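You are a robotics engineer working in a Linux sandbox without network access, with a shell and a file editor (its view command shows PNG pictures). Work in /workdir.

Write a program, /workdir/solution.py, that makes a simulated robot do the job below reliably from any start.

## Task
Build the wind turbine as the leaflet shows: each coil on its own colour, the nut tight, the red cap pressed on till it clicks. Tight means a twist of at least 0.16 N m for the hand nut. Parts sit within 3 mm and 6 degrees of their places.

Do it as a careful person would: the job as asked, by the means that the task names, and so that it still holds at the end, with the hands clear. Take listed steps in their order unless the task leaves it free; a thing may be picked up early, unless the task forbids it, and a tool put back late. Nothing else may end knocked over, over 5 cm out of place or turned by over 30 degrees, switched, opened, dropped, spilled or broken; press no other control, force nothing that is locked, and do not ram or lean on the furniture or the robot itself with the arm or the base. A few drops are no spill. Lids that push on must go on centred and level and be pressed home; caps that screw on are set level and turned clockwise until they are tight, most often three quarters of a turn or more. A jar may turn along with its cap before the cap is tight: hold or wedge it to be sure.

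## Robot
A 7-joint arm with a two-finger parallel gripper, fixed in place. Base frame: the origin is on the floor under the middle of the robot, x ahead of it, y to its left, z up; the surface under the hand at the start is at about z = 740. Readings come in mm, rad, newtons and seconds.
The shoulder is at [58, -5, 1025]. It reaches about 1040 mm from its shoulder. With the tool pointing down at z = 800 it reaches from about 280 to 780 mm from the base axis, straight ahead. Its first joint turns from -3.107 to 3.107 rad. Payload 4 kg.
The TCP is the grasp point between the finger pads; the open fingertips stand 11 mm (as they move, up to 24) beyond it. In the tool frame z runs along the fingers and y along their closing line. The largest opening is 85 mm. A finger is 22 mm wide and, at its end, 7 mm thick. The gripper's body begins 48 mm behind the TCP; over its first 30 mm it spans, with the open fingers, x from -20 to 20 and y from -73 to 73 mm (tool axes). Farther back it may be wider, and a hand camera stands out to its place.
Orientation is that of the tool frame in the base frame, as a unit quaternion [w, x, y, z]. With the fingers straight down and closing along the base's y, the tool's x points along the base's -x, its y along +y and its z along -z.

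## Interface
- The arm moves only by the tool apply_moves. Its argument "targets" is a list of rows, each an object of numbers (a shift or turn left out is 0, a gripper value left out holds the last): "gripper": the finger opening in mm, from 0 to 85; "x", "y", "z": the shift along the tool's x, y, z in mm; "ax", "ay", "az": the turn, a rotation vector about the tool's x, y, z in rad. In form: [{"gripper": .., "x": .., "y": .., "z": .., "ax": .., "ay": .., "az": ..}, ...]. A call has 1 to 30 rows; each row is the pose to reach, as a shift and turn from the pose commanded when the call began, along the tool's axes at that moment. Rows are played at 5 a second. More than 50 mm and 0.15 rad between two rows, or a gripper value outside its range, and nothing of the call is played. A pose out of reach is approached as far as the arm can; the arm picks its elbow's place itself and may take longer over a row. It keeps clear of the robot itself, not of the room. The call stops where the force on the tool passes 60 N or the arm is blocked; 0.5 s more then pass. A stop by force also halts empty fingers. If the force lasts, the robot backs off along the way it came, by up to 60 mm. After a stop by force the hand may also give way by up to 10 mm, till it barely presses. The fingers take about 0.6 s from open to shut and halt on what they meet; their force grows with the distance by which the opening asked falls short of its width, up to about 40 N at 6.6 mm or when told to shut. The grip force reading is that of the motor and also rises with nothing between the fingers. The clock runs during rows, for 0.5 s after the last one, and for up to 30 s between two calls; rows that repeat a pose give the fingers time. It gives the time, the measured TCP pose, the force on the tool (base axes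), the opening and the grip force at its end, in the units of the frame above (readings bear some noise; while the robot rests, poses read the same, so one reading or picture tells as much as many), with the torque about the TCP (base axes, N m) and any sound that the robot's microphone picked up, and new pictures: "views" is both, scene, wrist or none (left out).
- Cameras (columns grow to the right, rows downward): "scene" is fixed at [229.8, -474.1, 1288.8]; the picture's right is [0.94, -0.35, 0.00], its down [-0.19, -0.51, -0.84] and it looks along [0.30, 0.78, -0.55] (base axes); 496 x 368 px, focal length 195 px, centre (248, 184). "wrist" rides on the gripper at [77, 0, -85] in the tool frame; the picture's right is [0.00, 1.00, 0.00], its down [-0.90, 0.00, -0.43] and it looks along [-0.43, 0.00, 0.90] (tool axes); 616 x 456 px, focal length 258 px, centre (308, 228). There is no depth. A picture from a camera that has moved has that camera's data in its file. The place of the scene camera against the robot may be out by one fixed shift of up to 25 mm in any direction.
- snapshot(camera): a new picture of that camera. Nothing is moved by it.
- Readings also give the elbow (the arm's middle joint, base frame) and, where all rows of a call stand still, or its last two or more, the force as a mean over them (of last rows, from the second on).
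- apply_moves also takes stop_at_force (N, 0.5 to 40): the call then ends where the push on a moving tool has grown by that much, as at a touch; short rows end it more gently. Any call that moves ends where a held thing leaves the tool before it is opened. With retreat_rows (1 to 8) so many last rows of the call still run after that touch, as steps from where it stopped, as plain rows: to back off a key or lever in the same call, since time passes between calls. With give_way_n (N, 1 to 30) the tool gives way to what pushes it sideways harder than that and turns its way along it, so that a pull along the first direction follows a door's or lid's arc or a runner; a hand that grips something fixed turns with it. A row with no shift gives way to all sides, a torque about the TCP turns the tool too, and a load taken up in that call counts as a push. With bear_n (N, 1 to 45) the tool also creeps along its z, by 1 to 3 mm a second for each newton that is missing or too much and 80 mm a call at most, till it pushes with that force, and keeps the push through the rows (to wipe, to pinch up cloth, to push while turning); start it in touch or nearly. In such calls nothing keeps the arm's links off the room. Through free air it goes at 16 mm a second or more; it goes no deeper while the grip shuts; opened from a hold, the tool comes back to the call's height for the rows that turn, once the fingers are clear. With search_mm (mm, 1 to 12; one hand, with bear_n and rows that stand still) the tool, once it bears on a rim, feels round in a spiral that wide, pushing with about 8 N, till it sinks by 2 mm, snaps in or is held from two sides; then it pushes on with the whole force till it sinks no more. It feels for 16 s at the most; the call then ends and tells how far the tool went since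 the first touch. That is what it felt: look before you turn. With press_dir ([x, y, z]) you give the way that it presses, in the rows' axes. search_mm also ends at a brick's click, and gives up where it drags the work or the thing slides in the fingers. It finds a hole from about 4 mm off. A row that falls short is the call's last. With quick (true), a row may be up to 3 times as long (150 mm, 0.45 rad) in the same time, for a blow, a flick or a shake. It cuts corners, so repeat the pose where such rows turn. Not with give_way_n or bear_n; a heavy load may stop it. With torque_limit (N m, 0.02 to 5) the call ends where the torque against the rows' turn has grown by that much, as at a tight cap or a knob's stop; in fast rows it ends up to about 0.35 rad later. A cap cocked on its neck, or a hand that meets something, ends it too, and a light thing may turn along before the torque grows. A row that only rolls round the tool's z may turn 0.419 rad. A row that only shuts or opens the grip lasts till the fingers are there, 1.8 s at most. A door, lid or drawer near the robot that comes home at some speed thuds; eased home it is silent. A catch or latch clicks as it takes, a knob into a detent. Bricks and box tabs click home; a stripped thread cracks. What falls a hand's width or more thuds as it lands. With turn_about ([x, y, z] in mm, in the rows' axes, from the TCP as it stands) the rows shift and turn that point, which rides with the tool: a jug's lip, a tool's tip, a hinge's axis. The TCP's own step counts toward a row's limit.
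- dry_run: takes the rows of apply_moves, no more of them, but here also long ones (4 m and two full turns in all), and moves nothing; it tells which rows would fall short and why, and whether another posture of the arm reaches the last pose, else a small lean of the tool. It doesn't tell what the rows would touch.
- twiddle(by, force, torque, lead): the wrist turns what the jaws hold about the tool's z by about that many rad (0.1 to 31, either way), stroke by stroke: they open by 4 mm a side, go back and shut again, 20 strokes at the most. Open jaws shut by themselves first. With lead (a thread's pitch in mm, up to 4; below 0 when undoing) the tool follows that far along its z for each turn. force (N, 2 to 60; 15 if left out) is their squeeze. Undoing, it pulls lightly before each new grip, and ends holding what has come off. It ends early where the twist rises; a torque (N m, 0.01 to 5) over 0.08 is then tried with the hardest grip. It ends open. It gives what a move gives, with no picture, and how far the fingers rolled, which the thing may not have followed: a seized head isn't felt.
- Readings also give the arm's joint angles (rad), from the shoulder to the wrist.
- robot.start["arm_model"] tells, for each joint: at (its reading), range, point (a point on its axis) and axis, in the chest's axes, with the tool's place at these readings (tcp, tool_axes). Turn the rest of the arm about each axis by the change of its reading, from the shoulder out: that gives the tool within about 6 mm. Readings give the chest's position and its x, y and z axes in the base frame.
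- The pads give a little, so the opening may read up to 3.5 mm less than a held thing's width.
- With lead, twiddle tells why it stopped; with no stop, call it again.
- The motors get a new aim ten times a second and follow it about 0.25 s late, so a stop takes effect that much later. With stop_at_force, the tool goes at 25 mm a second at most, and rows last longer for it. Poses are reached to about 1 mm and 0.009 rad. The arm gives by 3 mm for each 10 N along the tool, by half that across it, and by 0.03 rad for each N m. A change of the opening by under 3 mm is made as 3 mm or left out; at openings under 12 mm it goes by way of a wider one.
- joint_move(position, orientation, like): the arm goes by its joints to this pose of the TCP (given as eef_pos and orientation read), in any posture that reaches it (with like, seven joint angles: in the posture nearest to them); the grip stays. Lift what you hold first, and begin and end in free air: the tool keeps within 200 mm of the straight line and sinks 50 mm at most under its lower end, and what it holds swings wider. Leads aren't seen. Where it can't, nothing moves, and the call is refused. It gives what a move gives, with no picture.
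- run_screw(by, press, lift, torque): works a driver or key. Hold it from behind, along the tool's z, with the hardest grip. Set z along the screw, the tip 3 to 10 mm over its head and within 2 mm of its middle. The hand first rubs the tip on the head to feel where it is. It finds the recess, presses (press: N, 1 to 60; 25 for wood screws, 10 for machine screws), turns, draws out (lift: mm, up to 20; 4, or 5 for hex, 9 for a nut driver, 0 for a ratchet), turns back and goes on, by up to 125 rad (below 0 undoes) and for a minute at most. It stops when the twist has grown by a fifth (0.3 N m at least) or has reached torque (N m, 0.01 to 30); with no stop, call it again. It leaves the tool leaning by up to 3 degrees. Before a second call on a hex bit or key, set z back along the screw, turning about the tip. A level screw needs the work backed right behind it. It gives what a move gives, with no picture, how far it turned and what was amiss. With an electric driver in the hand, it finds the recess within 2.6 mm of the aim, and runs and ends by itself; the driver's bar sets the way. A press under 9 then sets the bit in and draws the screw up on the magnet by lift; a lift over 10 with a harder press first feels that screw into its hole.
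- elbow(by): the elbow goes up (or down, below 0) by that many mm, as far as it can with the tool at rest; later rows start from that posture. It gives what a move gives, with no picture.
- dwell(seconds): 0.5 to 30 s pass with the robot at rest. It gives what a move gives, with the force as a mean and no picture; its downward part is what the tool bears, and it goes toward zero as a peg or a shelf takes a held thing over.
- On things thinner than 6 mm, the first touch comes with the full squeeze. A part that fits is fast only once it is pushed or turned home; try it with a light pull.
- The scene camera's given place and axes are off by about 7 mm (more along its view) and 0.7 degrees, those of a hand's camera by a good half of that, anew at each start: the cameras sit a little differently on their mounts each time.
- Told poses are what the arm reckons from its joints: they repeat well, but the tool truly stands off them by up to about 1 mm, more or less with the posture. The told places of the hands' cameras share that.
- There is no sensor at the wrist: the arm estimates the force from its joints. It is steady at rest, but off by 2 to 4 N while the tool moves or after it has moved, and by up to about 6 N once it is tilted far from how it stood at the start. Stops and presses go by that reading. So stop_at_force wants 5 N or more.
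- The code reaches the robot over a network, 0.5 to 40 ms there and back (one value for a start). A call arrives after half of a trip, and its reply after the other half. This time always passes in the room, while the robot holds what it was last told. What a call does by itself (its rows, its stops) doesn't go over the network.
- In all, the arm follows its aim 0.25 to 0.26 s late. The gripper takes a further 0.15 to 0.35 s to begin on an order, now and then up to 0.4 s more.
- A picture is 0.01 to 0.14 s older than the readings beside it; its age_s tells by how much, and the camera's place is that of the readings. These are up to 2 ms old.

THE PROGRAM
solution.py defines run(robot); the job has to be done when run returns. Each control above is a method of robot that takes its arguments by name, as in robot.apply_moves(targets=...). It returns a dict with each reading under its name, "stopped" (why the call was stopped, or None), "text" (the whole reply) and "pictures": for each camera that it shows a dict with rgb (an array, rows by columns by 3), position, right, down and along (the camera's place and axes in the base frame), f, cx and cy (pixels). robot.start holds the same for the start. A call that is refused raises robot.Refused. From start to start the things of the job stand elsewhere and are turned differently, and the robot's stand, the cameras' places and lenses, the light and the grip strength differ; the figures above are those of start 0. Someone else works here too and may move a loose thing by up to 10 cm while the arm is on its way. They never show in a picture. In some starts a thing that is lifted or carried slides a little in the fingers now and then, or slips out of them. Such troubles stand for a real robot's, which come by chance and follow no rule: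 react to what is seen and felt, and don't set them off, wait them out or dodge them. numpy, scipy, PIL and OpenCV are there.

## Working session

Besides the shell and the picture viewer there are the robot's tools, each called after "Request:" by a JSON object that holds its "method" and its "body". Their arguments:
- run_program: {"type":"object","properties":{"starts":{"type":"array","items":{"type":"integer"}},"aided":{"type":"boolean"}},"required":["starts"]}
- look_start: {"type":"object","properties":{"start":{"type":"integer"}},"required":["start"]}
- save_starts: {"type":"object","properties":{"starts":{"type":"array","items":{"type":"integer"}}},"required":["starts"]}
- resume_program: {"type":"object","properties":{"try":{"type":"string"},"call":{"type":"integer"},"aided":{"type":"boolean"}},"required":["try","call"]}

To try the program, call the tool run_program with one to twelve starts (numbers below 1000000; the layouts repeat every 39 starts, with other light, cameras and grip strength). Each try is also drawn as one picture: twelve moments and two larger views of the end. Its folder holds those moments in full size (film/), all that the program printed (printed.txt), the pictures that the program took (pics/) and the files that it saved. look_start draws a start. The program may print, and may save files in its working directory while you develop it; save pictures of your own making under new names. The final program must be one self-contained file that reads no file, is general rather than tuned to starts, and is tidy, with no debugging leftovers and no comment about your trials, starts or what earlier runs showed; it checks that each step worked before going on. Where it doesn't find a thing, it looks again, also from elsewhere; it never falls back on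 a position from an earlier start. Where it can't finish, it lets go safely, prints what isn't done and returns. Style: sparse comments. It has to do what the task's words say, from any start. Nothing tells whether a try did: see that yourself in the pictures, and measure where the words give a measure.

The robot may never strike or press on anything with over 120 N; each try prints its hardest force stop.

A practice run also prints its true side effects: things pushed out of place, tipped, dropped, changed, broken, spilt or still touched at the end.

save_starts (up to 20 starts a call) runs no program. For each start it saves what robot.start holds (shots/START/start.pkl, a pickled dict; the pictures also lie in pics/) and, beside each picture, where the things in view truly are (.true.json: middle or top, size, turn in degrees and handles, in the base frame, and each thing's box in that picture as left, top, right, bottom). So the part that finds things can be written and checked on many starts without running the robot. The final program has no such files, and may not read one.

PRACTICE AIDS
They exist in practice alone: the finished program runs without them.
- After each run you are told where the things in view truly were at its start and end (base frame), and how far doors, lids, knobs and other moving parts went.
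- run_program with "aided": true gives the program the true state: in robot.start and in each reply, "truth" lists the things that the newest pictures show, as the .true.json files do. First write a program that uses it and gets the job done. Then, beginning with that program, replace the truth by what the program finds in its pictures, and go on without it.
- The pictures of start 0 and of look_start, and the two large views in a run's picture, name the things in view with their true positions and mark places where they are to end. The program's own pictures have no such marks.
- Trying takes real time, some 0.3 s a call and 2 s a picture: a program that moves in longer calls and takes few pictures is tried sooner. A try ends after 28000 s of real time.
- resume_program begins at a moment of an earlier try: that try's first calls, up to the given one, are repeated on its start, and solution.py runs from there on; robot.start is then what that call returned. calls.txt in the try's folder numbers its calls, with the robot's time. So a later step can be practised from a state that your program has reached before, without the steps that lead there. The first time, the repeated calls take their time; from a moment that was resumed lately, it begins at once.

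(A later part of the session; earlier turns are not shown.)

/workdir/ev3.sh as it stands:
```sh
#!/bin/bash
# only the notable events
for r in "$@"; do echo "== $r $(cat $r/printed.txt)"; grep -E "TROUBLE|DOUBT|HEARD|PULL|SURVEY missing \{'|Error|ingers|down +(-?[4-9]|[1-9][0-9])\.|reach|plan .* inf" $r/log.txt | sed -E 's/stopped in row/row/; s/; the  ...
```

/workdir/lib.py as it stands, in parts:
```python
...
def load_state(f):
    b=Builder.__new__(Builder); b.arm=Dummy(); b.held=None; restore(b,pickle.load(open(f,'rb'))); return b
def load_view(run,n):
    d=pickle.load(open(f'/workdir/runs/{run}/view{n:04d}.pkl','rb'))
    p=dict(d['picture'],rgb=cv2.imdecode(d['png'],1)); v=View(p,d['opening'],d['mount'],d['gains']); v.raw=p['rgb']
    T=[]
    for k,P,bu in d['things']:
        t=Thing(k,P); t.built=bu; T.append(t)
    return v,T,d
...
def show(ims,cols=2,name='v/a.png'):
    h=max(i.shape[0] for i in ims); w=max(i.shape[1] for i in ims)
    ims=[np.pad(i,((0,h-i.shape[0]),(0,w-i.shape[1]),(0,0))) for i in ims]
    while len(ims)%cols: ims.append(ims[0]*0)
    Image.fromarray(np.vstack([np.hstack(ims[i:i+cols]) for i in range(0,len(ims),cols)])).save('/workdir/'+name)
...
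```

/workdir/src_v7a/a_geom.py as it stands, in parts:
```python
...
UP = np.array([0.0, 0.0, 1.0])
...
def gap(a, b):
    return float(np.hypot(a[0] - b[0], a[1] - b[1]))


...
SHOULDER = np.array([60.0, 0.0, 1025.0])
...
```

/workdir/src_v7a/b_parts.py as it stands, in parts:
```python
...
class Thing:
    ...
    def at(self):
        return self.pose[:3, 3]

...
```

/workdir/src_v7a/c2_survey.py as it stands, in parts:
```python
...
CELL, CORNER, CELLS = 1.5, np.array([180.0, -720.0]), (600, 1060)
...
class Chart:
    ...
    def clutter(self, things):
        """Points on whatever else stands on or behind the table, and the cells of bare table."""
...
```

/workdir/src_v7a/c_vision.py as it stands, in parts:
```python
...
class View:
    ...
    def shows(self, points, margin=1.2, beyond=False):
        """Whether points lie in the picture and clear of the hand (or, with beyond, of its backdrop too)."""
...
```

Request:
{"method": "run_program", "body": {"starts": [35,29,34,30,92,87,74,128], "aided": true}}

```text
start 35: the program ran to its end; ended at 966 s after 448 calls; force stops 0; side effects: none; picture: runs/036_start35/film.png
truly, at the start (base frame, mm): turbine base middle [630.0, 190.0, 864.0], turned -85.0 degrees; red coil middle [415.0, 475.0, 748.0], turned -154.0 degrees; yellow coil middle [372.0, 398.0, 748.0], turned -95.0 degrees; blue coil middle [402.0, 225.0, 748.0], turned 167.0 degrees; red coil middle [457.0, 293.0, 748.0], turned 147.0 degrees; yellow coil middle [387.0, 165.0, 748.0], turned 174.0 degrees; blue coil middle [446.0, 392.0, 748.0], turned 127.0 degrees; ball bearing middle [492.0, 162.0, 746.0], turned -99.0 degrees; magnet disc middle [626.0, 457.0, 753.0], turned -90.0 degrees; wind scoop middle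 [349.0, 74.0, 775.0], turned -79.0 degrees; wind scoop middle [382.0, -23.0, 775.0], turned 73.0 degrees; wind scoop middle [435.0, -134.0, 775.0], turned 70.0 degrees; wind scoop middle [465.0, 21.0, 775.0], turned -114.0 degrees; wind scoop middle [786.0, -128.0, 775.0], turned -117.0 degrees; wind scoop middle [387.0, -218.0, 775.0], turned -163.0 degrees; pegged disc middle [615.0, -41.0, 751.0], turned 164.0 degrees
truly, at the end (base frame, mm): turbine base middle [630.0, 190.0, 864.0], turned -86.0 degrees; magnet disc middle [623.0, 189.0, 793.0], turned -86.0 degrees; wind scoop middle [590.0, 152.0, 888.0], turned -146.0 degrees; wind scoop middle [574.0, 201.0, 823.0], turned 155.0 degrees; wind scoop middle [638.0, 142.0, 823.0], turned -85.0 degrees; pegged disc middle [624.0, 189.0, 859.0], turned 154.0 degrees; cover disc middle [624.0, 189.0, 924.0], turned 35.0 degrees; hand nut middle [623.0, 189.0, 968.0], turned 133.0 degrees; rain cap middle [623.0, 189.0, 988.0], turned -70.0 degrees
The turbine is built.

start 29: the program ran to its end; ended at 889 s after 430 calls; force stops 0; side effects: none; picture: runs/036_start29/film.png
truly, at the start (base frame, mm): turbine base middle [605.0, 81.0, 864.0], turned -95.0 degrees; red coil middle [387.0, 392.0, 748.0], turned -46.0 degrees; yellow coil middle [364.0, 200.0, 748.0], turned -11.0 degrees; blue coil middle [500.0, 263.0, 748.0], turned -45.0 degrees; red coil middle [385.0, 64.0, 748.0], turned -39.0 degrees; yellow coil middle [452.0, 115.0, 748.0], turned -85.0 degrees; blue coil middle [464.0, 344.0, 748.0], turned -72.0 degrees; ball bearing middle [393.0, 142.0, 746.0], turned -61.0 degrees; magnet disc middle [657.0, 279.0, 753.0], turned 87.0 degrees; wind scoop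 middle [372.0, -76.0, 775.0], turned -103.0 degrees; wind scoop middle [385.0, -167.0, 775.0], turned -119.0 degrees; wind scoop middle [425.0, -365.0, 775.0], turned 167.0 degrees; wind scoop middle [451.0, -65.0, 775.0], turned -66.0 degrees; wind scoop middle [496.0, -238.0, 775.0], turned -97.0 degrees; wind scoop middle [526.0, -355.0, 775.0], turned -69.0 degrees; pegged disc middle [657.0, -166.0, 751.0], turned -45.0 degrees
truly, at the end (base frame, mm): turbine base middle [569.0, 13.0, 864.0], turned -94.0 degrees; magnet disc middle [563.0, 13.0, 793.0], turned 26.0 degrees; wind scoop middle [524.0, -18.0, 888.0], turned -154.0 degrees; wind scoop middle [516.0, 31.0, 823.0], turned 146.0 degrees; wind scoop middle [570.0, -37.0, 823.0], turned -94.0 degrees; pegged disc middle [563.0, 14.0, 859.0], turned 146.0 degrees; cover disc middle [562.0, 14.0, 924.0], turned 146.0 degrees; hand nut middle [562.0, 14.0, 968.0], turned -113.0 degrees; rain cap middle [562.0, 14.0, 988.0], turned -75.0 degrees
The turbine is built.

start 34: the program ran to its end; ended at 952 s after 477 calls; force stops 0; side effects: none; picture: runs/036_start34/film.png
truly, at the start (base frame, mm): turbine base middle [692.0, 97.0, 864.0], turned -92.0 degrees; red coil middle [473.0, 414.0, 748.0], turned 54.0 degrees; yellow coil middle [428.0, 270.0, 748.0], turned 146.0 degrees; blue coil middle [445.0, 163.0, 748.0], turned -92.0 degrees; red coil middle [408.0, 343.0, 748.0], turned -129.0 degrees; yellow coil middle [428.0, 54.0, 748.0], turned -87.0 degrees; blue coil middle [392.0, 108.0, 748.0], turned -176.0 degrees; ball bearing middle [494.0, 217.0, 746.0], turned -103.0 degrees; magnet disc middle [668.0, 309.0, 753.0], turned -73.0 degrees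; wind scoop middle [417.0, -20.0, 775.0], turned -94.0 degrees; wind scoop middle [412.0, -173.0, 775.0], turned 29.0 degrees; wind scoop middle [518.0, -139.0, 775.0], turned -37.0 degrees; wind scoop middle [490.0, -43.0, 775.0], turned -70.0 degrees; wind scoop middle [504.0, -340.0, 775.0], turned -70.0 degrees; wind scoop middle [804.0, -346.0, 775.0], turned 147.0 degrees; pegged disc middle [699.0, -136.0, 751.0], turned 5.0 degrees
truly, at the end (base frame, mm): turbine base middle [640.0, 98.0, 864.0], turned -89.0 degrees; magnet disc middle [633.0, 98.0, 793.0], turned -89.0 degrees; wind scoop middle [621.0, 148.0, 888.0], turned 91.0 degrees; wind scoop middle [585.0, 112.0, 823.0], turned 151.0 degrees; wind scoop middle [669.0, 132.0, 823.0], turned 31.0 degrees; pegged disc middle [633.0, 99.0, 859.0], turned 31.0 degrees; cover disc middle [633.0, 98.0, 924.0], turned 31.0 degrees; ball bearing middle [633.0, 98.0, 942.0], turned 135.0 degrees; hand nut middle [633.0, 98.0, 968.0], turned 32.0 degrees; rain cap middle [633.0, 98.0, 988.0], turned 129.0 degrees
The turbine is built.

start 30: the program ran to its end; ended at 1045 s after 492 calls; force stops 0; side effects: none; picture: runs/036_start30/film.png
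truly, at the start (base frame, mm): turbine base middle [593.0, 102.0, 864.0], turned -91.0 degrees; red coil middle [386.0, 332.0, 748.0], turned -58.0 degrees; yellow coil middle [440.0, 437.0, 748.0], turned -93.0 degrees; blue coil middle [435.0, 182.0, 748.0], turned -147.0 degrees; red coil middle [403.0, 501.0, 748.0], turned -74.0 degrees; yellow coil middle [361.0, 141.0, 748.0], turned -93.0 degrees; blue coil middle [446.0, 254.0, 748.0], turned 169.0 degrees; ball bearing middle [464.0, 331.0, 746.0], turned 30.0 degrees; magnet disc middle [616.0, 336.0, 753.0], turned -74.0 degrees; wind scoop middle [380.0, -12.0, 775.0], turned -105.0 degrees; wind scoop middle [394.0, -100.0, 775.0], turned -88.0 degrees; wind scoop middle [370.0, -178.0, 775.0], turned 7.0 degrees; wind scoop middle [464.0, -43.0, 775.0], turned -97.0 degrees; wind scoop middle [480.0, -204.0, 775.0], turned -86.0 degrees; wind scoop middle [686.0, -312.0, 775.0], turned -16.0 degrees; pegged disc middle [642.0, -154.0, 751.0], turned -60.0 degrees
truly, at the end (base frame, mm): turbine base middle [593.0, 102.0, 864.0], turned -91.0 degrees; magnet disc middle [587.0, 102.0, 793.0], turned -91.0 degrees; wind scoop middle [549.0, 69.0, 888.0], turned -151.0 degrees; wind scoop middle [539.0, 118.0, 823.0], turned 149.0 degrees; wind scoop middle [597.0, 53.0, 823.0], turned -91.0 degrees; wind scoop middle [635.0, 87.0, 888.0], turned -32.0 degrees; pegged disc middle [586.0, 103.0, 859.0], turned 149.0 degrees; cover disc middle [587.0, 102.0, 924.0], turned 149.0 degrees; ball bearing middle [586.0, 102.0, 942.0], turned -146.0 degrees; brass collar middle [586.0, 102.0, 954.0], turned -47.0 degrees; hand nut middle [586.0, 102.0, 968.0], turned -12.0 degrees; rain cap middle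 [586.0, 102.0, 988.0], turned -116.0 degrees
The turbine is built.

start 92: the program ran to its end; ended at 1776 s after 872 calls; force stops 0; side effects: none; picture: runs/036_start92/film.png
truly, at the start (base frame, mm): turbine base middle [647.0, 100.0, 864.0], turned -90.0 degrees; red coil middle [486.0, 393.0, 748.0], turned 105.0 degrees; yellow coil middle [453.0, 181.0, 748.0], turned -139.0 degrees; blue coil middle [464.0, 107.0, 748.0], turned -96.0 degrees; red coil middle [447.0, 249.0, 748.0], turned -122.0 degrees; yellow coil middle [445.0, 54.0, 748.0], turned -90.0 degrees; blue coil middle [513.0, 329.0, 748.0], turned -87.0 degrees; ball bearing middle [427.0, 341.0, 746.0], turned -161.0 degrees; magnet disc middle [652.0, 326.0, 753.0], turned -80.0 degrees; wind scoop middle [421.0, -55.0, 775.0], turned -15.0 degrees; wind scoop middle [614.0, -305.0, 775.0], turned -61.0 degrees; wind scoop middle [423.0, -269.0, 775.0], turned 139.0 degrees; wind scoop middle [509.0, -14.0, 775.0], turned -81.0 degrees; wind scoop middle [445.0, -135.0, 775.0], turned -100.0 degrees; wind scoop middle [523.0, -253.0, 775.0], turned -12.0 degrees; pegged disc middle [663.0, -105.0, 751.0], turned -8.0 degrees
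truly, at the end (base frame, mm): turbine base middle [701.0, 90.0, 864.0], turned -89.0 degrees; ball bearing middle [693.0, 90.0, 942.0], turned 110.0 degrees; magnet disc middle [694.0, 90.0, 793.0], turned -89.0 degrees; wind scoop middle [743.0, 76.0, 888.0], turned -30.0 degrees; wind scoop middle [706.0, 41.0, 823.0], turned -89.0 degrees; wind scoop middle [658.0, 55.0, 888.0], turned -149.0 degrees; wind scoop middle [646.0, 103.0, 823.0], turned 151.0 degrees; pegged disc middle [694.0, 90.0, 859.0], turned 31.0 degrees; cover disc middle [693.0, 90.0, 924.0], turned 31.0 degrees; hand nut middle [529.0, -385.0, 747.0], turned 88.0 degrees; rain cap middle [446.0, -468.0, 750.0], turned -102.0 degrees
Not done: stopped, since there is no way to bring a bush to its place; not built in: 1 x bush, 1 x nut, 1 x cap

start 87: the program ran to its end; ended at 915 s after 450 calls; force stops 0; side effects: none; picture: runs/036_start87/film.png
truly, at the start (base frame, mm): turbine base middle [647.0, 0.0, 864.0], turned -90.0 degrees; red coil middle [429.0, 165.0, 748.0], turned 80.0 degrees; yellow coil middle [497.0, -81.0, 748.0], turned 176.0 degrees; blue coil middle [430.0, -11.0, 748.0], turned -81.0 degrees; red coil middle [467.0, 95.0, 748.0], turned -22.0 degrees; yellow coil middle [454.0, -304.0, 748.0], turned 9.0 degrees; blue coil middle [497.0, 172.0, 748.0], turned -57.0 degrees; ball bearing middle [471.0, 297.0, 746.0], turned -100.0 degrees; magnet disc middle [659.0, 235.0, 753.0], turned -72.0 degrees; wind scoop middle [413.0, -114.0, 775.0], turned -81.0 degrees; wind scoop middle [623.0, -439.0, 775.0], turned -147.0 degrees; wind scoop middle [456.0, -401.0, 775.0], turned -98.0 degrees; wind scoop middle [424.0, -212.0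, 775.0], turned 58.0 degrees; wind scoop middle [494.0, -232.0, 775.0], turned -94.0 degrees; wind scoop middle [550.0, -398.0, 775.0], turned 88.0 degrees; pegged disc middle [660.0, -225.0, 751.0], turned -30.0 degrees
truly, at the end (base frame, mm): turbine base middle [647.0, 0.0, 864.0], turned -90.0 degrees; magnet disc middle [640.0, 1.0, 793.0], turned -90.0 degrees; wind scoop middle [689.0, -14.0, 888.0], turned -30.0 degrees; wind scoop middle [604.0, -34.0, 888.0], turned -150.0 degrees; wind scoop middle [651.0, -49.0, 823.0], turned -90.0 degrees; wind scoop middle [592.0, 16.0, 823.0], turned 149.0 degrees; pegged disc middle [641.0, 1.0, 859.0], turned 30.0 degrees; cover disc middle [640.0, 1.0, 924.0], turned -90.0 degrees; rain cap middle [640.0, 0.0, 988.0], turned -128.0 degrees
The turbine is built.

start 74: the program ran to its end; ended at 1640 s after 732 calls; force stops 0; side effects: none; picture: runs/036_start74/film.png
truly, at the start (base frame, mm): turbine base middle [630.0, 190.0, 864.0], turned -85.0 degrees; red coil middle [415.0, 475.0, 748.0], turned -154.0 degrees; yellow coil middle [372.0, 398.0, 748.0], turned -95.0 degrees; blue coil middle [402.0, 225.0, 748.0], turned 167.0 degrees; red coil middle [457.0, 293.0, 748.0], turned 147.0 degrees; yellow coil middle [387.0, 165.0, 748.0], turned 174.0 degrees; blue coil middle [446.0, 392.0, 748.0], turned 127.0 degrees; ball bearing middle [492.0, 162.0, 746.0], turned -99.0 degrees; magnet disc middle [626.0, 457.0, 753.0], turned -90.0 degrees; wind scoop middle [349.0, 74.0, 775.0], turned -79.0 degrees; wind scoop middle [382.0, -23.0, 775.0], turned 73.0 degrees; wind scoop middle [435.0, -134.0, 775.0], turned 70.0 degrees; wind scoop middle [465.0, 21.0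, 775.0], turned -114.0 degrees; wind scoop middle [786.0, -128.0, 775.0], turned -117.0 degrees; wind scoop middle [387.0, -218.0, 775.0], turned -163.0 degrees; pegged disc middle [615.0, -41.0, 751.0], turned 164.0 degrees
truly, at the end (base frame, mm): turbine base middle [577.0, 273.0, 864.0], turned -86.0 degrees; magnet disc middle [570.0, 272.0, 793.0], turned -86.0 degrees; wind scoop middle [535.0, 236.0, 888.0], turned -147.0 degrees; wind scoop middle [522.0, 284.0, 823.0], turned 154.0 degrees; wind scoop middle [585.0, 225.0, 823.0], turned -86.0 degrees; wind scoop middle [619.0, 260.0, 888.0], turned -27.0 degrees; pegged disc middle [570.0, 273.0, 859.0], turned 153.0 degrees; cover disc middle [570.0, 272.0, 924.0], turned 33.0 degrees
The turbine is built.

start 128: the program ran to its end; ended at 883 s after 416 calls; force stops 0; side effects: none; picture: runs/036_start128/film.png
truly, at the start (base frame, mm): turbine base middle [547.0, 100.0, 864.0], turned -90.0 degrees; red coil middle [310.0, 386.0, 748.0], turned -179.0 degrees; yellow coil middle [331.0, 215.0, 748.0], turned -47.0 degrees; blue coil middle [449.0, 280.0, 748.0], turned 52.0 degrees; red coil middle [359.0, 135.0, 748.0], turned -5.0 degrees; yellow coil middle [396.0, 47.0, 748.0], turned 28.0 degrees; blue coil middle [348.0, 294.0, 748.0], turned -9.0 degrees; ball bearing middle [389.0, 366.0, 746.0], turned -140.0 degrees; magnet disc middle [581.0, 301.0, 753.0], turned -89.0 degrees; wind scoop middle [317.0, 55.0, 775.0], turned 7.0 degrees; wind scoop middle [322.0, -311.0, 775.0], turned -75.0 degrees; wind scoop middle [322.0, -197.0, 775.0], turned 173.0 degrees; wind scoop middle [353.0, -77.0, 775.0], turned 81.0 degrees; wind scoop middle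 [500.0, -327.0, 775.0], turned -128.0 degrees; wind scoop middle [411.0, -280.0, 775.0], turned -160.0 degrees; pegged disc middle [502.0, -140.0, 751.0], turned 87.0 degrees
truly, at the end (base frame, mm): turbine base middle [547.0, 100.0, 864.0], turned -90.0 degrees; magnet disc middle [540.0, 100.0, 793.0], turned 29.0 degrees; wind scoop middle [493.0, 115.0, 823.0], turned 150.0 degrees; wind scoop middle [503.0, 65.0, 888.0], turned -151.0 degrees; wind scoop middle [551.0, 50.0, 823.0], turned -91.0 degrees; pegged disc middle [540.0, 100.0, 859.0], turned 149.0 degrees; cover disc middle [541.0, 99.0, 924.0], turned 149.0 degrees; rain cap middle [540.0, 100.0, 988.0], turned 30.0 degrees
The turbine is built.
```

```bash
cd /workdir; ./ev3.sh runs/036* | cut -c1-1500
```

```text
== runs/036_start128 The turbine is built.
[38] SURVEY missing {'scoop': 1} [367]    down 8.69 [387] ingers rolled: 0.035 tight [410] HEARD snap 
== runs/036_start29 The turbine is built.
[22] !the pictures of the base do not agree  [362] plan nut 0 inf None [390]    down 9.09 [407] ingers rolled: 0.017 tight [425] HEARD snap 
== runs/036_start30 The turbine is built.
[110] !the red coil did not come up  [186] !the bearing did not come up  [398]    down 67.57 [451]    down 9.37 [469] ingers rolled: 0.017 tight [487] HEARD snap 
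== runs/036_start34 The turbine is built.
[22] !the pictures of the base do not agree  [296] plan scoop 0 inf None [384] plan nut 0 inf None [413]    down 8.34 [430] ingers rolled: 0.035 tight [433] plan cap 0 inf None [471] HEARD snap 
== runs/036_start35 The turbine is built.
[75] DOUBT blue coil  [75] !something has been moved  [398]    down 25.86 [406]    down 8.7 [426] ingers rolled: 0.017 tight [443] HEARD snap 
== runs/036_start74 The turbine is built.
[22] !the pictures of the base do not agree  [27] !the arm fell short on its way  [81] !the yellow coil did not come up  [140] !the yellow coil did not come up  [245] !the red coil did not come up  [278] SURVEY missing {'red coil': 1} [335] !no red coil was found  [357] SURVEY missing {'red coil': 1} [387] !the red coil is not in its place  [396] !the arm fell short on its way  [677]    down 26.41 [685]    down 9.5 [702] ingers rolled: 0.017 tight [725] HEARD snap 
== runs/036_start87 The turbine is built.
[347] plan nut 0 inf None [376]    down 25.84 [384]    down 7.68 [404] ingers rolled: 0.035 tight [407] plan cap 0 inf None [444] HEARD snap 
== runs/036_start92 Not done: stopped, since there is no way to bring a bush to its place; not built in: 1 x bush, 1 x nut, 1 x cap
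[22] !the pictures of the base do not agree  [101] !row 5: the held thing left the tool [134] SURVEY missing {'blue coil': 1} [218] HEARD thud [218] !row 6: the held thing left the tool [282] plan bush 6 inf None [301] plan bush 6 inf None [317] plan bush 6 inf None [325] !the scoop did not come up  [348] SURVEY missing {'scoop': 1} [374] plan bush 6 inf None [393] plan bush 6 inf None [410] plan bush 6 inf None [429] plan bush 6 inf None [445] plan bush 6 inf None [462] plan bush 6 inf None [470] !the scoop did not come up  [514] plan bush 6 inf None [530] plan bush 6 inf None [548] plan bush 6 inf None [564] plan bush 0 inf None [564] plan bush 6 inf None [564] plan bush 0 inf None [564] plan bush 6 inf None [581] plan bush 0 inf None [581] plan bush 6 inf None [581] plan bush 0 inf None [581] plan bush 6 inf None [599] plan bush 0 inf None [599] plan bush 6 inf None [599] plan bush 0 inf None [599] plan bush 6 inf None [599] !there is no way to bring a bush to its place  [633] plan bush 0 inf None [633] plan bush 6 inf None [633] plan bush 0 inf None [633] plan bush 6 inf None [633] !there is no way to bring a bush to its place  [658] plan bush 0 inf None [658] plan bush 6 inf None [658] plan bush 0 inf None [658] plan bush 6 inf None [658] !there is no way to bring a bush to its place  [689] plan bush 0 inf None [689] plan bush 6 inf None [689] plan bush 0 inf None [689] plan bush 6 inf None [689] !there is no way to bring a bush to its place  [708] plan bush 0 inf None [
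```

View /workdir/runs/036_start92/film.png

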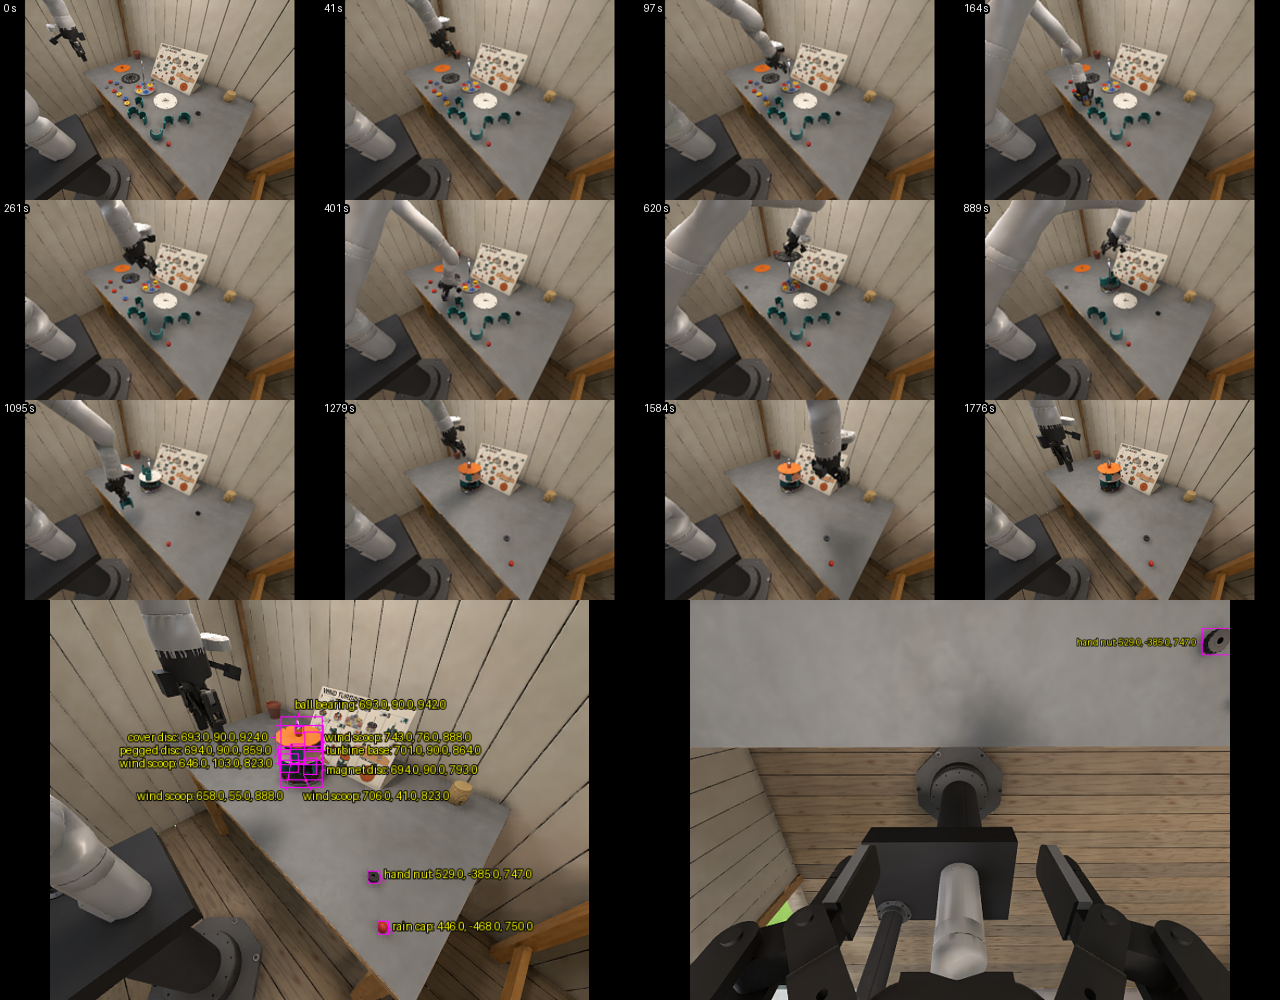

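```bash
cd /workdir; grep -E "calibrated|found bush|PULL" runs/036_start92/log.txt | head -8 | cut -c1-150; grep -E "found bush|calibrated" runs/034_start92/log.txt | head -4 | cut -c1-150; grep -n "CHECKPOINT before" runs/036_start92/log.txt | awk '{print $1,$2,$6,$7}' | tr '\n' ';' | cut -c1-900; cat > t39.py <<'E'
from lib import *
b=load_state('runs/036_start92/first.pkl'); B=b.bench
for t in B.things: print(t.kind,t.at.round()[:2],end='; ')
print(gap(B.things[0].at,SHOULDER))
im=np.full((600,1060,3),255,np.uint8); im[B.bare]=(200,200,200)
P=B.clutter.data
for p in P[np.argsort(P[:,2])]:
    i,j=((p[:2]-CORNER)/CELL).astype(int); cv2.circle(im,(int(j),int(i)),3,(int(min(255,p[2]-740)),0,100),-1)
for t in B.things:
    i,j=((t.at[:2]-CORNER)/CELL).astype(int); cv2.circle(im,(int(j),int(i)),int(t.shape.radius/CELL),(0,120,0),1); cv2.putText(im,t.kind[:4],(int(j),int(i)),0,0.4,(0,0,255))
ns=[int(f[-8:-4]) for f in sorted(glob.glob('runs/036_start92/view*.pkl'))]
bush=[t for t in B.things if t.kind=='bush'][0]
best=None
for k in [n for n in ns if n<70]:
    v,T,d=load_view('036_start92',k)
    if k>40 and v.shows(bush.at+UP*10) and (best is None or np.linalg.norm(v.eye-bush.at)<best[0]): best=(np.linalg.norm(v.eye-bush.at),v)
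show([im[::-1,::-1][:,200:860].copy(),best[1].raw])
E
OMP_NUM_THREADS=1 python3 t39.py
```

```text
[22 41s 41r] calibrated [ 0.03 -0.01 -0.45  0.31  0.18  0.29] [636.53 100.49 740.  ] -0.009406733602998606 0.06817144 6
[43 84s 87r] calibrated [ 0.    0.02 -0.95  0.31  0.    0.24] [690.17  91.62 740.  ] 1.448066940591539 1.0 6
[59 130s 155r] calibrated [ 1.22 -2.13 -0.54  0.42  0.05  0.25] [692.74  90.21 740.  ] 1.4143214858104152 0.9705882 12
[59 130s 186r]    found bush [771.02 157.93 740.  ] -0.0 0.88
[134 279s 357r]    found bush [771.18 157.76 740.  ] -0.0 0.91
[248 533s 714r]    found bush [771.28 157.84 740.  ] -0.0 0.9
[348 721s 1004r]    found bush [771.19 157.86 740.  ] -0.0 0.95
[514 1072s 1618r]    found bush [771.29 157.68 740.  ] -0.0 0.81
[22 40s 37r] calibrated [-12.15   1.82  -0.49   0.3    0.07   0.29] [634.62 113.12 740.  ] -0.04452093103509322 1.0 6
[49 109s 118r] calibrated [-2.83  0.7  -0.57  0.36  0.05  0.34] [636.2  103.95 740.  ] -0.10674921098346185 1.0 6
[64 154s 172r] calibrated [ 0.98 -2.29 -0.66  0.34  0.09  0.36] [639.11  99.92 740.12] -0.08709436152039762 0.9823529 12
[64 154s 183r]    found bush [770.97 157.68 740.12] -0.0 0.88
76:[59 130s yellow coil;96:[76 176s yellow coil;116:[92 202s blue coil;197:[145 331s blue coil;216:[161 363s blue coil;236:[177 387s blue coil;256:[193 414s red coil;276:[209 441s red coil;337:[248 533s red coil;357:[265 563s bearing ;377:[282 599s magnet disc;401:[301 637s scoop ;422:[317 664s scoop ;486:[358 769s scoop ;505:[374 808s scoop ;526:[393 846s scoop ;547:[410 883s pegged disc;571:[429 920s scoop ;592:[445 945s scoop ;613:[462 974s scoop ;676:[514 1072s scoop ;697:[530 1108s cover disc;721:[548 1144s bearing ;742:[564 1173s bush ;765:[581 1200s bush ;788:[599 1229s bush ;829:[633 1303s bush ;861:[658 1361s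 bush ;903:[689 1412s bush ;933:[708 1453s bush ;965:[729 1495s bush ;1007:[760 1548s bush ;1037:[779 1589s bush ;1069:[800 1631s bush ;1111:[831 1685s bush ;1141:[850 1725s bush ;1173:[871 1768s bush ;
base [693.  90.]; cover disc [697. 558.]; pegged disc [ 662. -105.]; magnet disc [652. 326.]; scoop [497. -15.]; scoop [ 429. -260.]; scoop [ 520. -263.]; scoop [418. -66.]; scoop [ 434. -133.]; scoop [ 604. -310.]; yellow coil [444.  54.]; blue coil [512. 329.]; red coil [447. 249.]; bearing [513. 259.]; bearing [427. 341.]; cap [ 438. -339.]; blue coil [463. 107.]; yellow coil [452. 181.]; red coil [485. 393.]; bush [771. 158.]; nut [ 720. -338.]; 639.1348974853471
```

View /workdir/v/a.png

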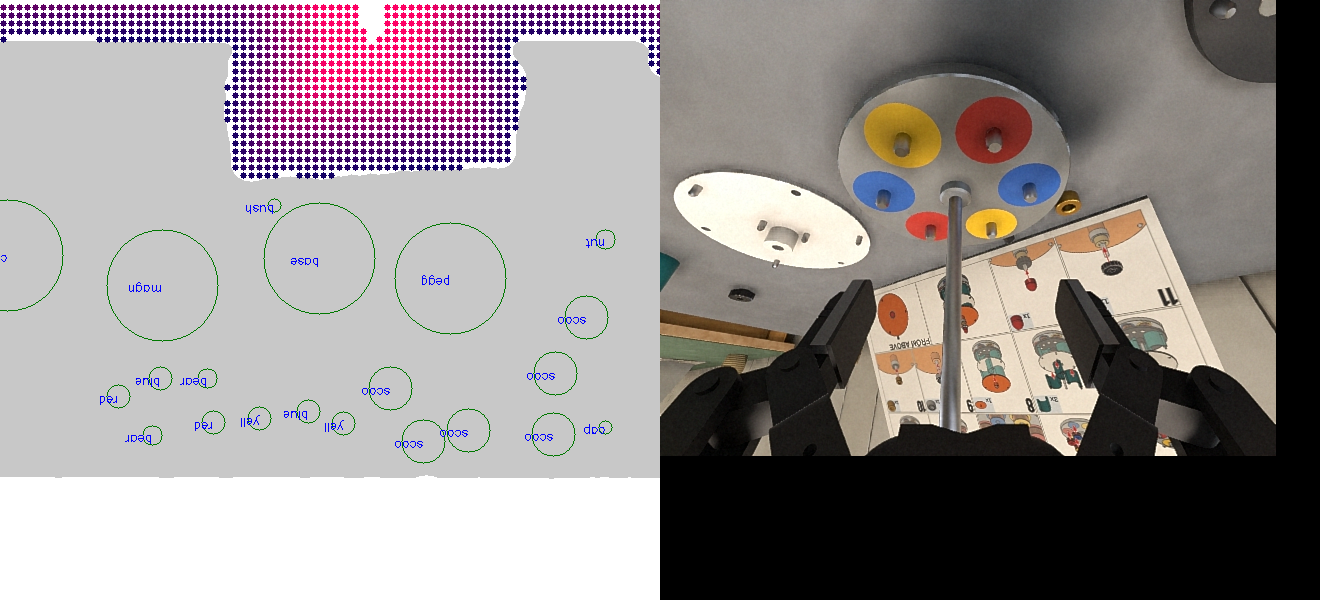

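```bash
cd /workdir; grep -E -A8 "PULL" runs/0{1,2,3}*/log.txt | grep -E "PULL|pulled" | cut -c1-150 | head -20; grep -n "def pull_base" -A22 src/g_build.py; grep -n "def hemmed_in" -A8 src/e_plan.py; grep -n "def plan_move" -A7 src/e_plan.py;  grep -n "def plan_pull" -A45 src/e_plan.py
```

```text
runs/017_start6/log.txt:[34 85s 215r] PULL [-29.97  -1.44  -0.  ]
runs/017_start6/log.txt-[40 125s 278r]    pulled 9.6 [5.6 0.9 1.8] [0.2, 0.36, 0.02]
runs/017_start8/log.txt:[133 290s 679r] PULL [-57.73 -16.36  -0.  ]
runs/017_start8/log.txt-[138 302s 743r]    pulled 10.1 [8.1 2.9 1.9] [0.05, 0.41, -0.15]
runs/021_start6/log.txt:[37 80s 88r] PULL [-29.97  -1.44  -0.  ]
runs/021_start6/log.txt-[43 108s 105r]    pulled 9.6 [5.5 0.9 3.2] [0.27, 0.29, 0.25]
runs/021_start8/log.txt:[203 398s 318r] PULL [-57.73 -16.35  -0.  ]
runs/021_start8/log.txt-[208 411s 341r]    pulled 10.1 [ 4.8  3.6 -2.9] [-0.03, -0.07, -0.07]
runs/024_start24/log.txt:[58 126s 141r] PULL [-64.62  -7.04  -0.  ]
runs/024_start24/log.txt-[64 160s 159r]    pulled 9.9 [ 3.3  0.7 -0.5] [0.22, -0.03, 0.34]
runs/027_start45/log.txt:[37 79s 102r] PULL [-29.97  -1.43  -0.  ]
runs/027_start45/log.txt-[43 111s 119r]    pulled 9.6 [ 2.2 -0.5 -5.1] [0.25, 0.03, 0.2]
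runs/027_start47/log.txt:[196 403s 336r] PULL [-57.7  -16.46  -0.  ]
runs/027_start47/log.txt-[201 415s 363r]    pulled 9.9 [ 7.2  4.6 -1.1] [-0.15, 0.56, -0.12]
173:    def pull_base(self, tool, shift):
174-        """Draws the base nearer by its shaft, since the nut and the cap need the hand upright over it."""
175-        arm, bench = self.arm, self.bench
176-        log("PULL", shift)  #dbg
177-        before = bench.things[0].at
178-        self.travel(backed(tool), 30)
179-        if not self.track([self.look()], 3) or self.stale:
180-            raise Trouble("something has been moved")
181-        tool = shifted(tool, bench.things[0].at - before)
182-        if arm.line(tool, 5, stop_at_force=8):
183-            arm.grip(0)
184-            arm.line(shifted(tool, shift + UP), 4, stop_at_force=30)
185-            log("   pulled", arm.opening, arm.force, arm.reply["wrist_torque"])  #dbg
186-            bench.move_stack(frame((arm.pose - tool)[:3, 3] * [1, 1, 0]))
187-            arm.rise(-1)
188-            arm.grip(30)
189-        arm.line(backed(arm.aim), 15)
190-        if not self.track([self.picture()], 6):
191-            raise Trouble("the base is not where it was drawn to")
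192-
193-    def advance(self, seats):
194-        plan, self.arm.heard = self.bench.next_plan(seats), ""
195-        if isinstance(plan, Pull):
288:    def hemmed_in(self, kind, pose):
289-        """Whether the finished turbine would keep the hand from a part that stands there."""
290-        base = self.things[0]
291-        tower = [base] + [Thing("cover disc", raised(base.pose, z)) for z in range(40, 174, 19)]
292-        return gap(pose[:3, 3], base.at) < 330 and not any(
293-            (self.rate_picks(twins(SHAPES[kind], pose) @ g.hold, g, tower) < 16).any() for g in grasps(kind, ANY_LEAN))
294-
295-    def entry_height(self, seat):
296-        """How far over its seat a part has to be to come in from the side."""
326:    def plan_move(self, part, seats):
327-        """A plan that takes a part to one of some seats on the table, with any grasp."""
328-        fallen = tilt_of(part.pose) > FALLEN and part.shape.radius < 80
329-        ways = (side_grasps(part.kind) if fallen else []) + grasps(part.kind, ANY_LEAN)
330-        return self.plan([part], seats, ways) if seats else None
331-
332-    def free_seats(self, part):
333-        """Places on the bare table within easy reach, the roomiest first."""
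398:    def plan_pull(self):
399-        """A grip on the shaft and a free shift that bring it within the upright hand's reach; or None."""
400-        base, loose = self.things[0], self.loose()
401-        tools = np.array([pinch(base.at, yaw, 35 * DEG, 36, 10) for yaw in np.arange(0, 6.28, 10 * DEG)])
402-        for length, side in itertools.product(range(10, 160, 5), (0, 15, -15, 30, -30, 45, -45)):
403-            shift = -polar(length, azimuth(base.at) + side * DEG)
404-            if gap(base.at + shift, SHOULDER) > SHAFT_REACH - 10 or any(
405-                    gap(base.at + shift * k, t.at) < 93 + t.shape.radius for t in loose for k in (0.5, 1)):
406-                continue
407-            ends = np.array([shifted(tool, shift) for tool in tools])
408-            costs = self.rate([tools, ends, backed(tools), backed(ends)], 30, loose)
409-            if np.isfinite(costs.min()):
410-                return Pull(tools[costs.argmin()], shift)
411-        return None
412-
413-    def next_plan(self, seats):
414-        """A plan that fills one of the seats, or does what is needed first."""
415-        kind, base = seats[0].kind, self.things[0]
416-        for part in self.loose():
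417-            if (part.slant > 0.02 or part.at[2] > self.table + 3) and (plan := self.plan_rescue(part)):
418-                return plan
419-        parts = self.loose(kind)
420-        if not parts:
421-            raise Trouble(f"no {kind} was found")
422-        if gap(base.at, SHOULDER) > SHAFT_REACH and len(self.stack()) <= 7:
423-            plan = self.plan_pull() or (self.plan(parts, seats) if kind != "bearing" else None) \
424-                or self.plan_clearing([base.at - polar(90, azimuth(base.at))])
425-        else:
426-            plan = self.plan_ahead(seats) or self.plan(parts, seats)
427-        plan = plan or self.plan_handover(parts, seats) \
428-            or self.plan_clearing([t.at for t in parts] + [seat.pose[:3, 3] for seat in seats])
429-        if plan is None:
430-            raise Trouble(f"there is no way to bring a {kind} to its place")
431-        return plan
```

```bash
cd /workdir; grep -vE "   pic|travel|   found|   track|   hold" runs/036_start74/log.txt | awk '{n=substr($1,2)+0} n>=240 && n<=470' | cut -c1-170 | head -70
```

```text
[241 535s 607r]    sight red coil [-0.04, 0.27, 0.0, 0.0, 0.0, 0.0] 0.95 110
[243 538s 610r]    grip 35.0 25.9 [-1.9 -0.5  0.3]
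[244 539s 611r]    taken [0.43, -0.49, 0.17, -0.0, 0.0, 0.0] 0.67 37
[245 541s 614r] SHORT stopped in row 5: the held thing left the tool; the commanded pose is now the measured one
[245 541s 614r] TROUBLE the red coil did not come up 
[278 601s 688r] SURVEY missing {'red coil': 1}
[278 601s 688r]    placed red coil [0.61, -0.27, -0.01, 0.0, 0.0, 0.0] 0.33 146
[278 601s 752r] SUSPECT red coil [567.18 195.17 776.3 ] 90
[289 653s 797r]    stray red coil free 0.26 [570.23 199.22 766.11] 69 -> 0.17 [570.95 199.71 758.81] 90 212
[289 653s 797r] SUSPECT red coil [578.   166.   758.81] 90
[300 683s 826r]    stray red coil free 0.25 [580.78 170.49 773.8 ] 90 -> 0.17 [580.68 171.04 758.81] 90 316
[300 683s 826r] SUSPECT red coil [617.18 231.17 776.3 ] 90
[312 714s 859r]    stray red coil free 0.31 [609.62 220.41 756.26] 20 -> 0.31 [609.62 220.41 756.26] 20 245
[312 714s 859r] SUSPECT red coil [543.18 347.17 776.3 ] 90
[324 747s 894r]    stray red coil free 0.34 [533.05 348.04 766.24] 85 -> 0.32 [532.25 347.84 758.81] 90 264
[324 747s 894r] SUSPECT red coil [594.   360.   758.81] 90
[335 774s 923r]    stray red coil free 0.29 [584.79 364.65 759.88] 66 -> 0.16 [586.   363.71 758.81] 90 297
[335 774s 924r] CHECKPOINT before red coil
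[335 774s 924r] TROUBLE no red coil was found 
[357 827s 992r] SURVEY missing {'red coil': 1}
[357 827s 992r]    placed red coil [-1.02, -0.58, -0.14, 0.0, 0.0, 0.0] 0.22 165
[357 827s 1055r] SUSPECT red coil [466.   302.   758.81] 90
[369 881s 1098r]    stray red coil free 0.67 [465.17 302.65 759.6 ] 91 -> 0.67 [465.15 302.85 758.81] 90 333
[369 881s 1098r] SUSPECT red coil [597.4  269.33 775.9 ] 90
[369 881s 1098r] SUSPECT red coil [497.4  253.33 775.9 ] 90
[369 881s 1098r] SUSPECT red coil [633.4  313.33 775.9 ] 90
[369 881s 1098r] SUSPECT red coil [499.4  303.33 775.9 ] 90
[369 881s 1099r] CHECKPOINT before red coil
[369 881s 1099r] plan red coil 18 32.2 [30, -60]
[373 895s 1111r]    sight red coil [-0.33, -0.45, 0.0, 0.0, 0.0, 0.98] 0.85 75
[375 898s 1114r]    sight red coil [0.24, 0.38, 0.0, 0.0, -0.0, -0.12] 0.75 149
[377 901s 1120r]    grip 35.3 29.7 [ 1.8 -0.3  4.8]
[378 902s 1124r]    taken [-0.04, 0.26, 0.06, -0.09, 0.06, -0.15] 0.12 48
[381 910s 1137r] CHECKPOINT over the seat of red coil
[383 913s 1141r]    down 0.96 [0.3 1.1 4.2] [-0.51, 0.04, 0.93, 0.13, -0.01, 0.08]
[387 917s 1147r]    placed red coil [-0.83, 3.54, 0.14, 0.0, 0.0, 0.0] 1.0 42
[387 917s 1147r] TROUBLE the red coil is not in its place 
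[396 942s 1165r] SHORT robot's body; short by 30.0 mm and 0.0 rad) | joints allow a turn about the tool's z of: [0.349, 0.0] | chest position: [-0.1, -0.1, 1024.7] | ches
[396 942s 1165r] TROUBLE the arm fell short on its way 
[438 1024s 1260r]    stray red coil free 0.97 [647.47 124.25 748.5 ] 1 -> 0.98 [647.49 124.33 748.81] 0 275
[438 1024s 1260r] SURVEY missing {}
[438 1024s 1261r] CHECKPOINT before red coil
[438 1024s 1261r] plan red coil 0 10.5 [0, 0]
[440 1030s 1266r]    sight red coil [-0.12, -0.07, 0.0, 0.0, 0.0, 0.0] 0.98 55
[442 1032s 1269r]    sight red coil [0.12, -0.1, 0.0, 0.0, 0.0, 0.0] 0.95 110
[444 1036s 1272r]    grip 36.1 33.6 [-0.5  0.2  0. ]
[445 1037s 1274r]    taken [-0.18, -0.33, -0.01, -0.0, -0.0, -0.0] 0.82 39
[448 1042s 1282r] CHECKPOINT over the seat of red coil
[450 1045s 1288r]    down 0.23 [-0.5  0.1  2.1] [0.27, 0.32, 0.23, 0.02, 0.05, -0.03]
[454 1049s 1296r]    placed red coil [0.02, 0.46, -0.12, 0.0, 0.0, 0.0] 0.91 55
[454 1049s 1296r] CHECKPOINT before bearing
[454 1049s 1296r] plan bearing 0 11.6 [35, 35]
[456 1053s 1301r]    sight bearing [0.6, -0.24, 0.0, 0.0, 0.0, 0.0] 0.98 56
[458 1055s 1304r]    sight bearing [0.03, -0.05, 0.0, 0.0, 0.0, 0.0] 0.98 112
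[460 1059s 1307r]    grip 29.3 26.1 [-0.3  1.7  0.1]
[461 1060s 1309r]    taken [-0.07, -0.52, 0.07, -0.0, 0.0, -0.0] 1.0 56
[464 1065s 1318r] CHECKPOINT over the seat of bearing
[467 1078s 1348r]    down 0.64 [-1.4 -1.1  3.4] [0.64, 0.29, 0.65, -0.09, -0.04, -0.08]
```

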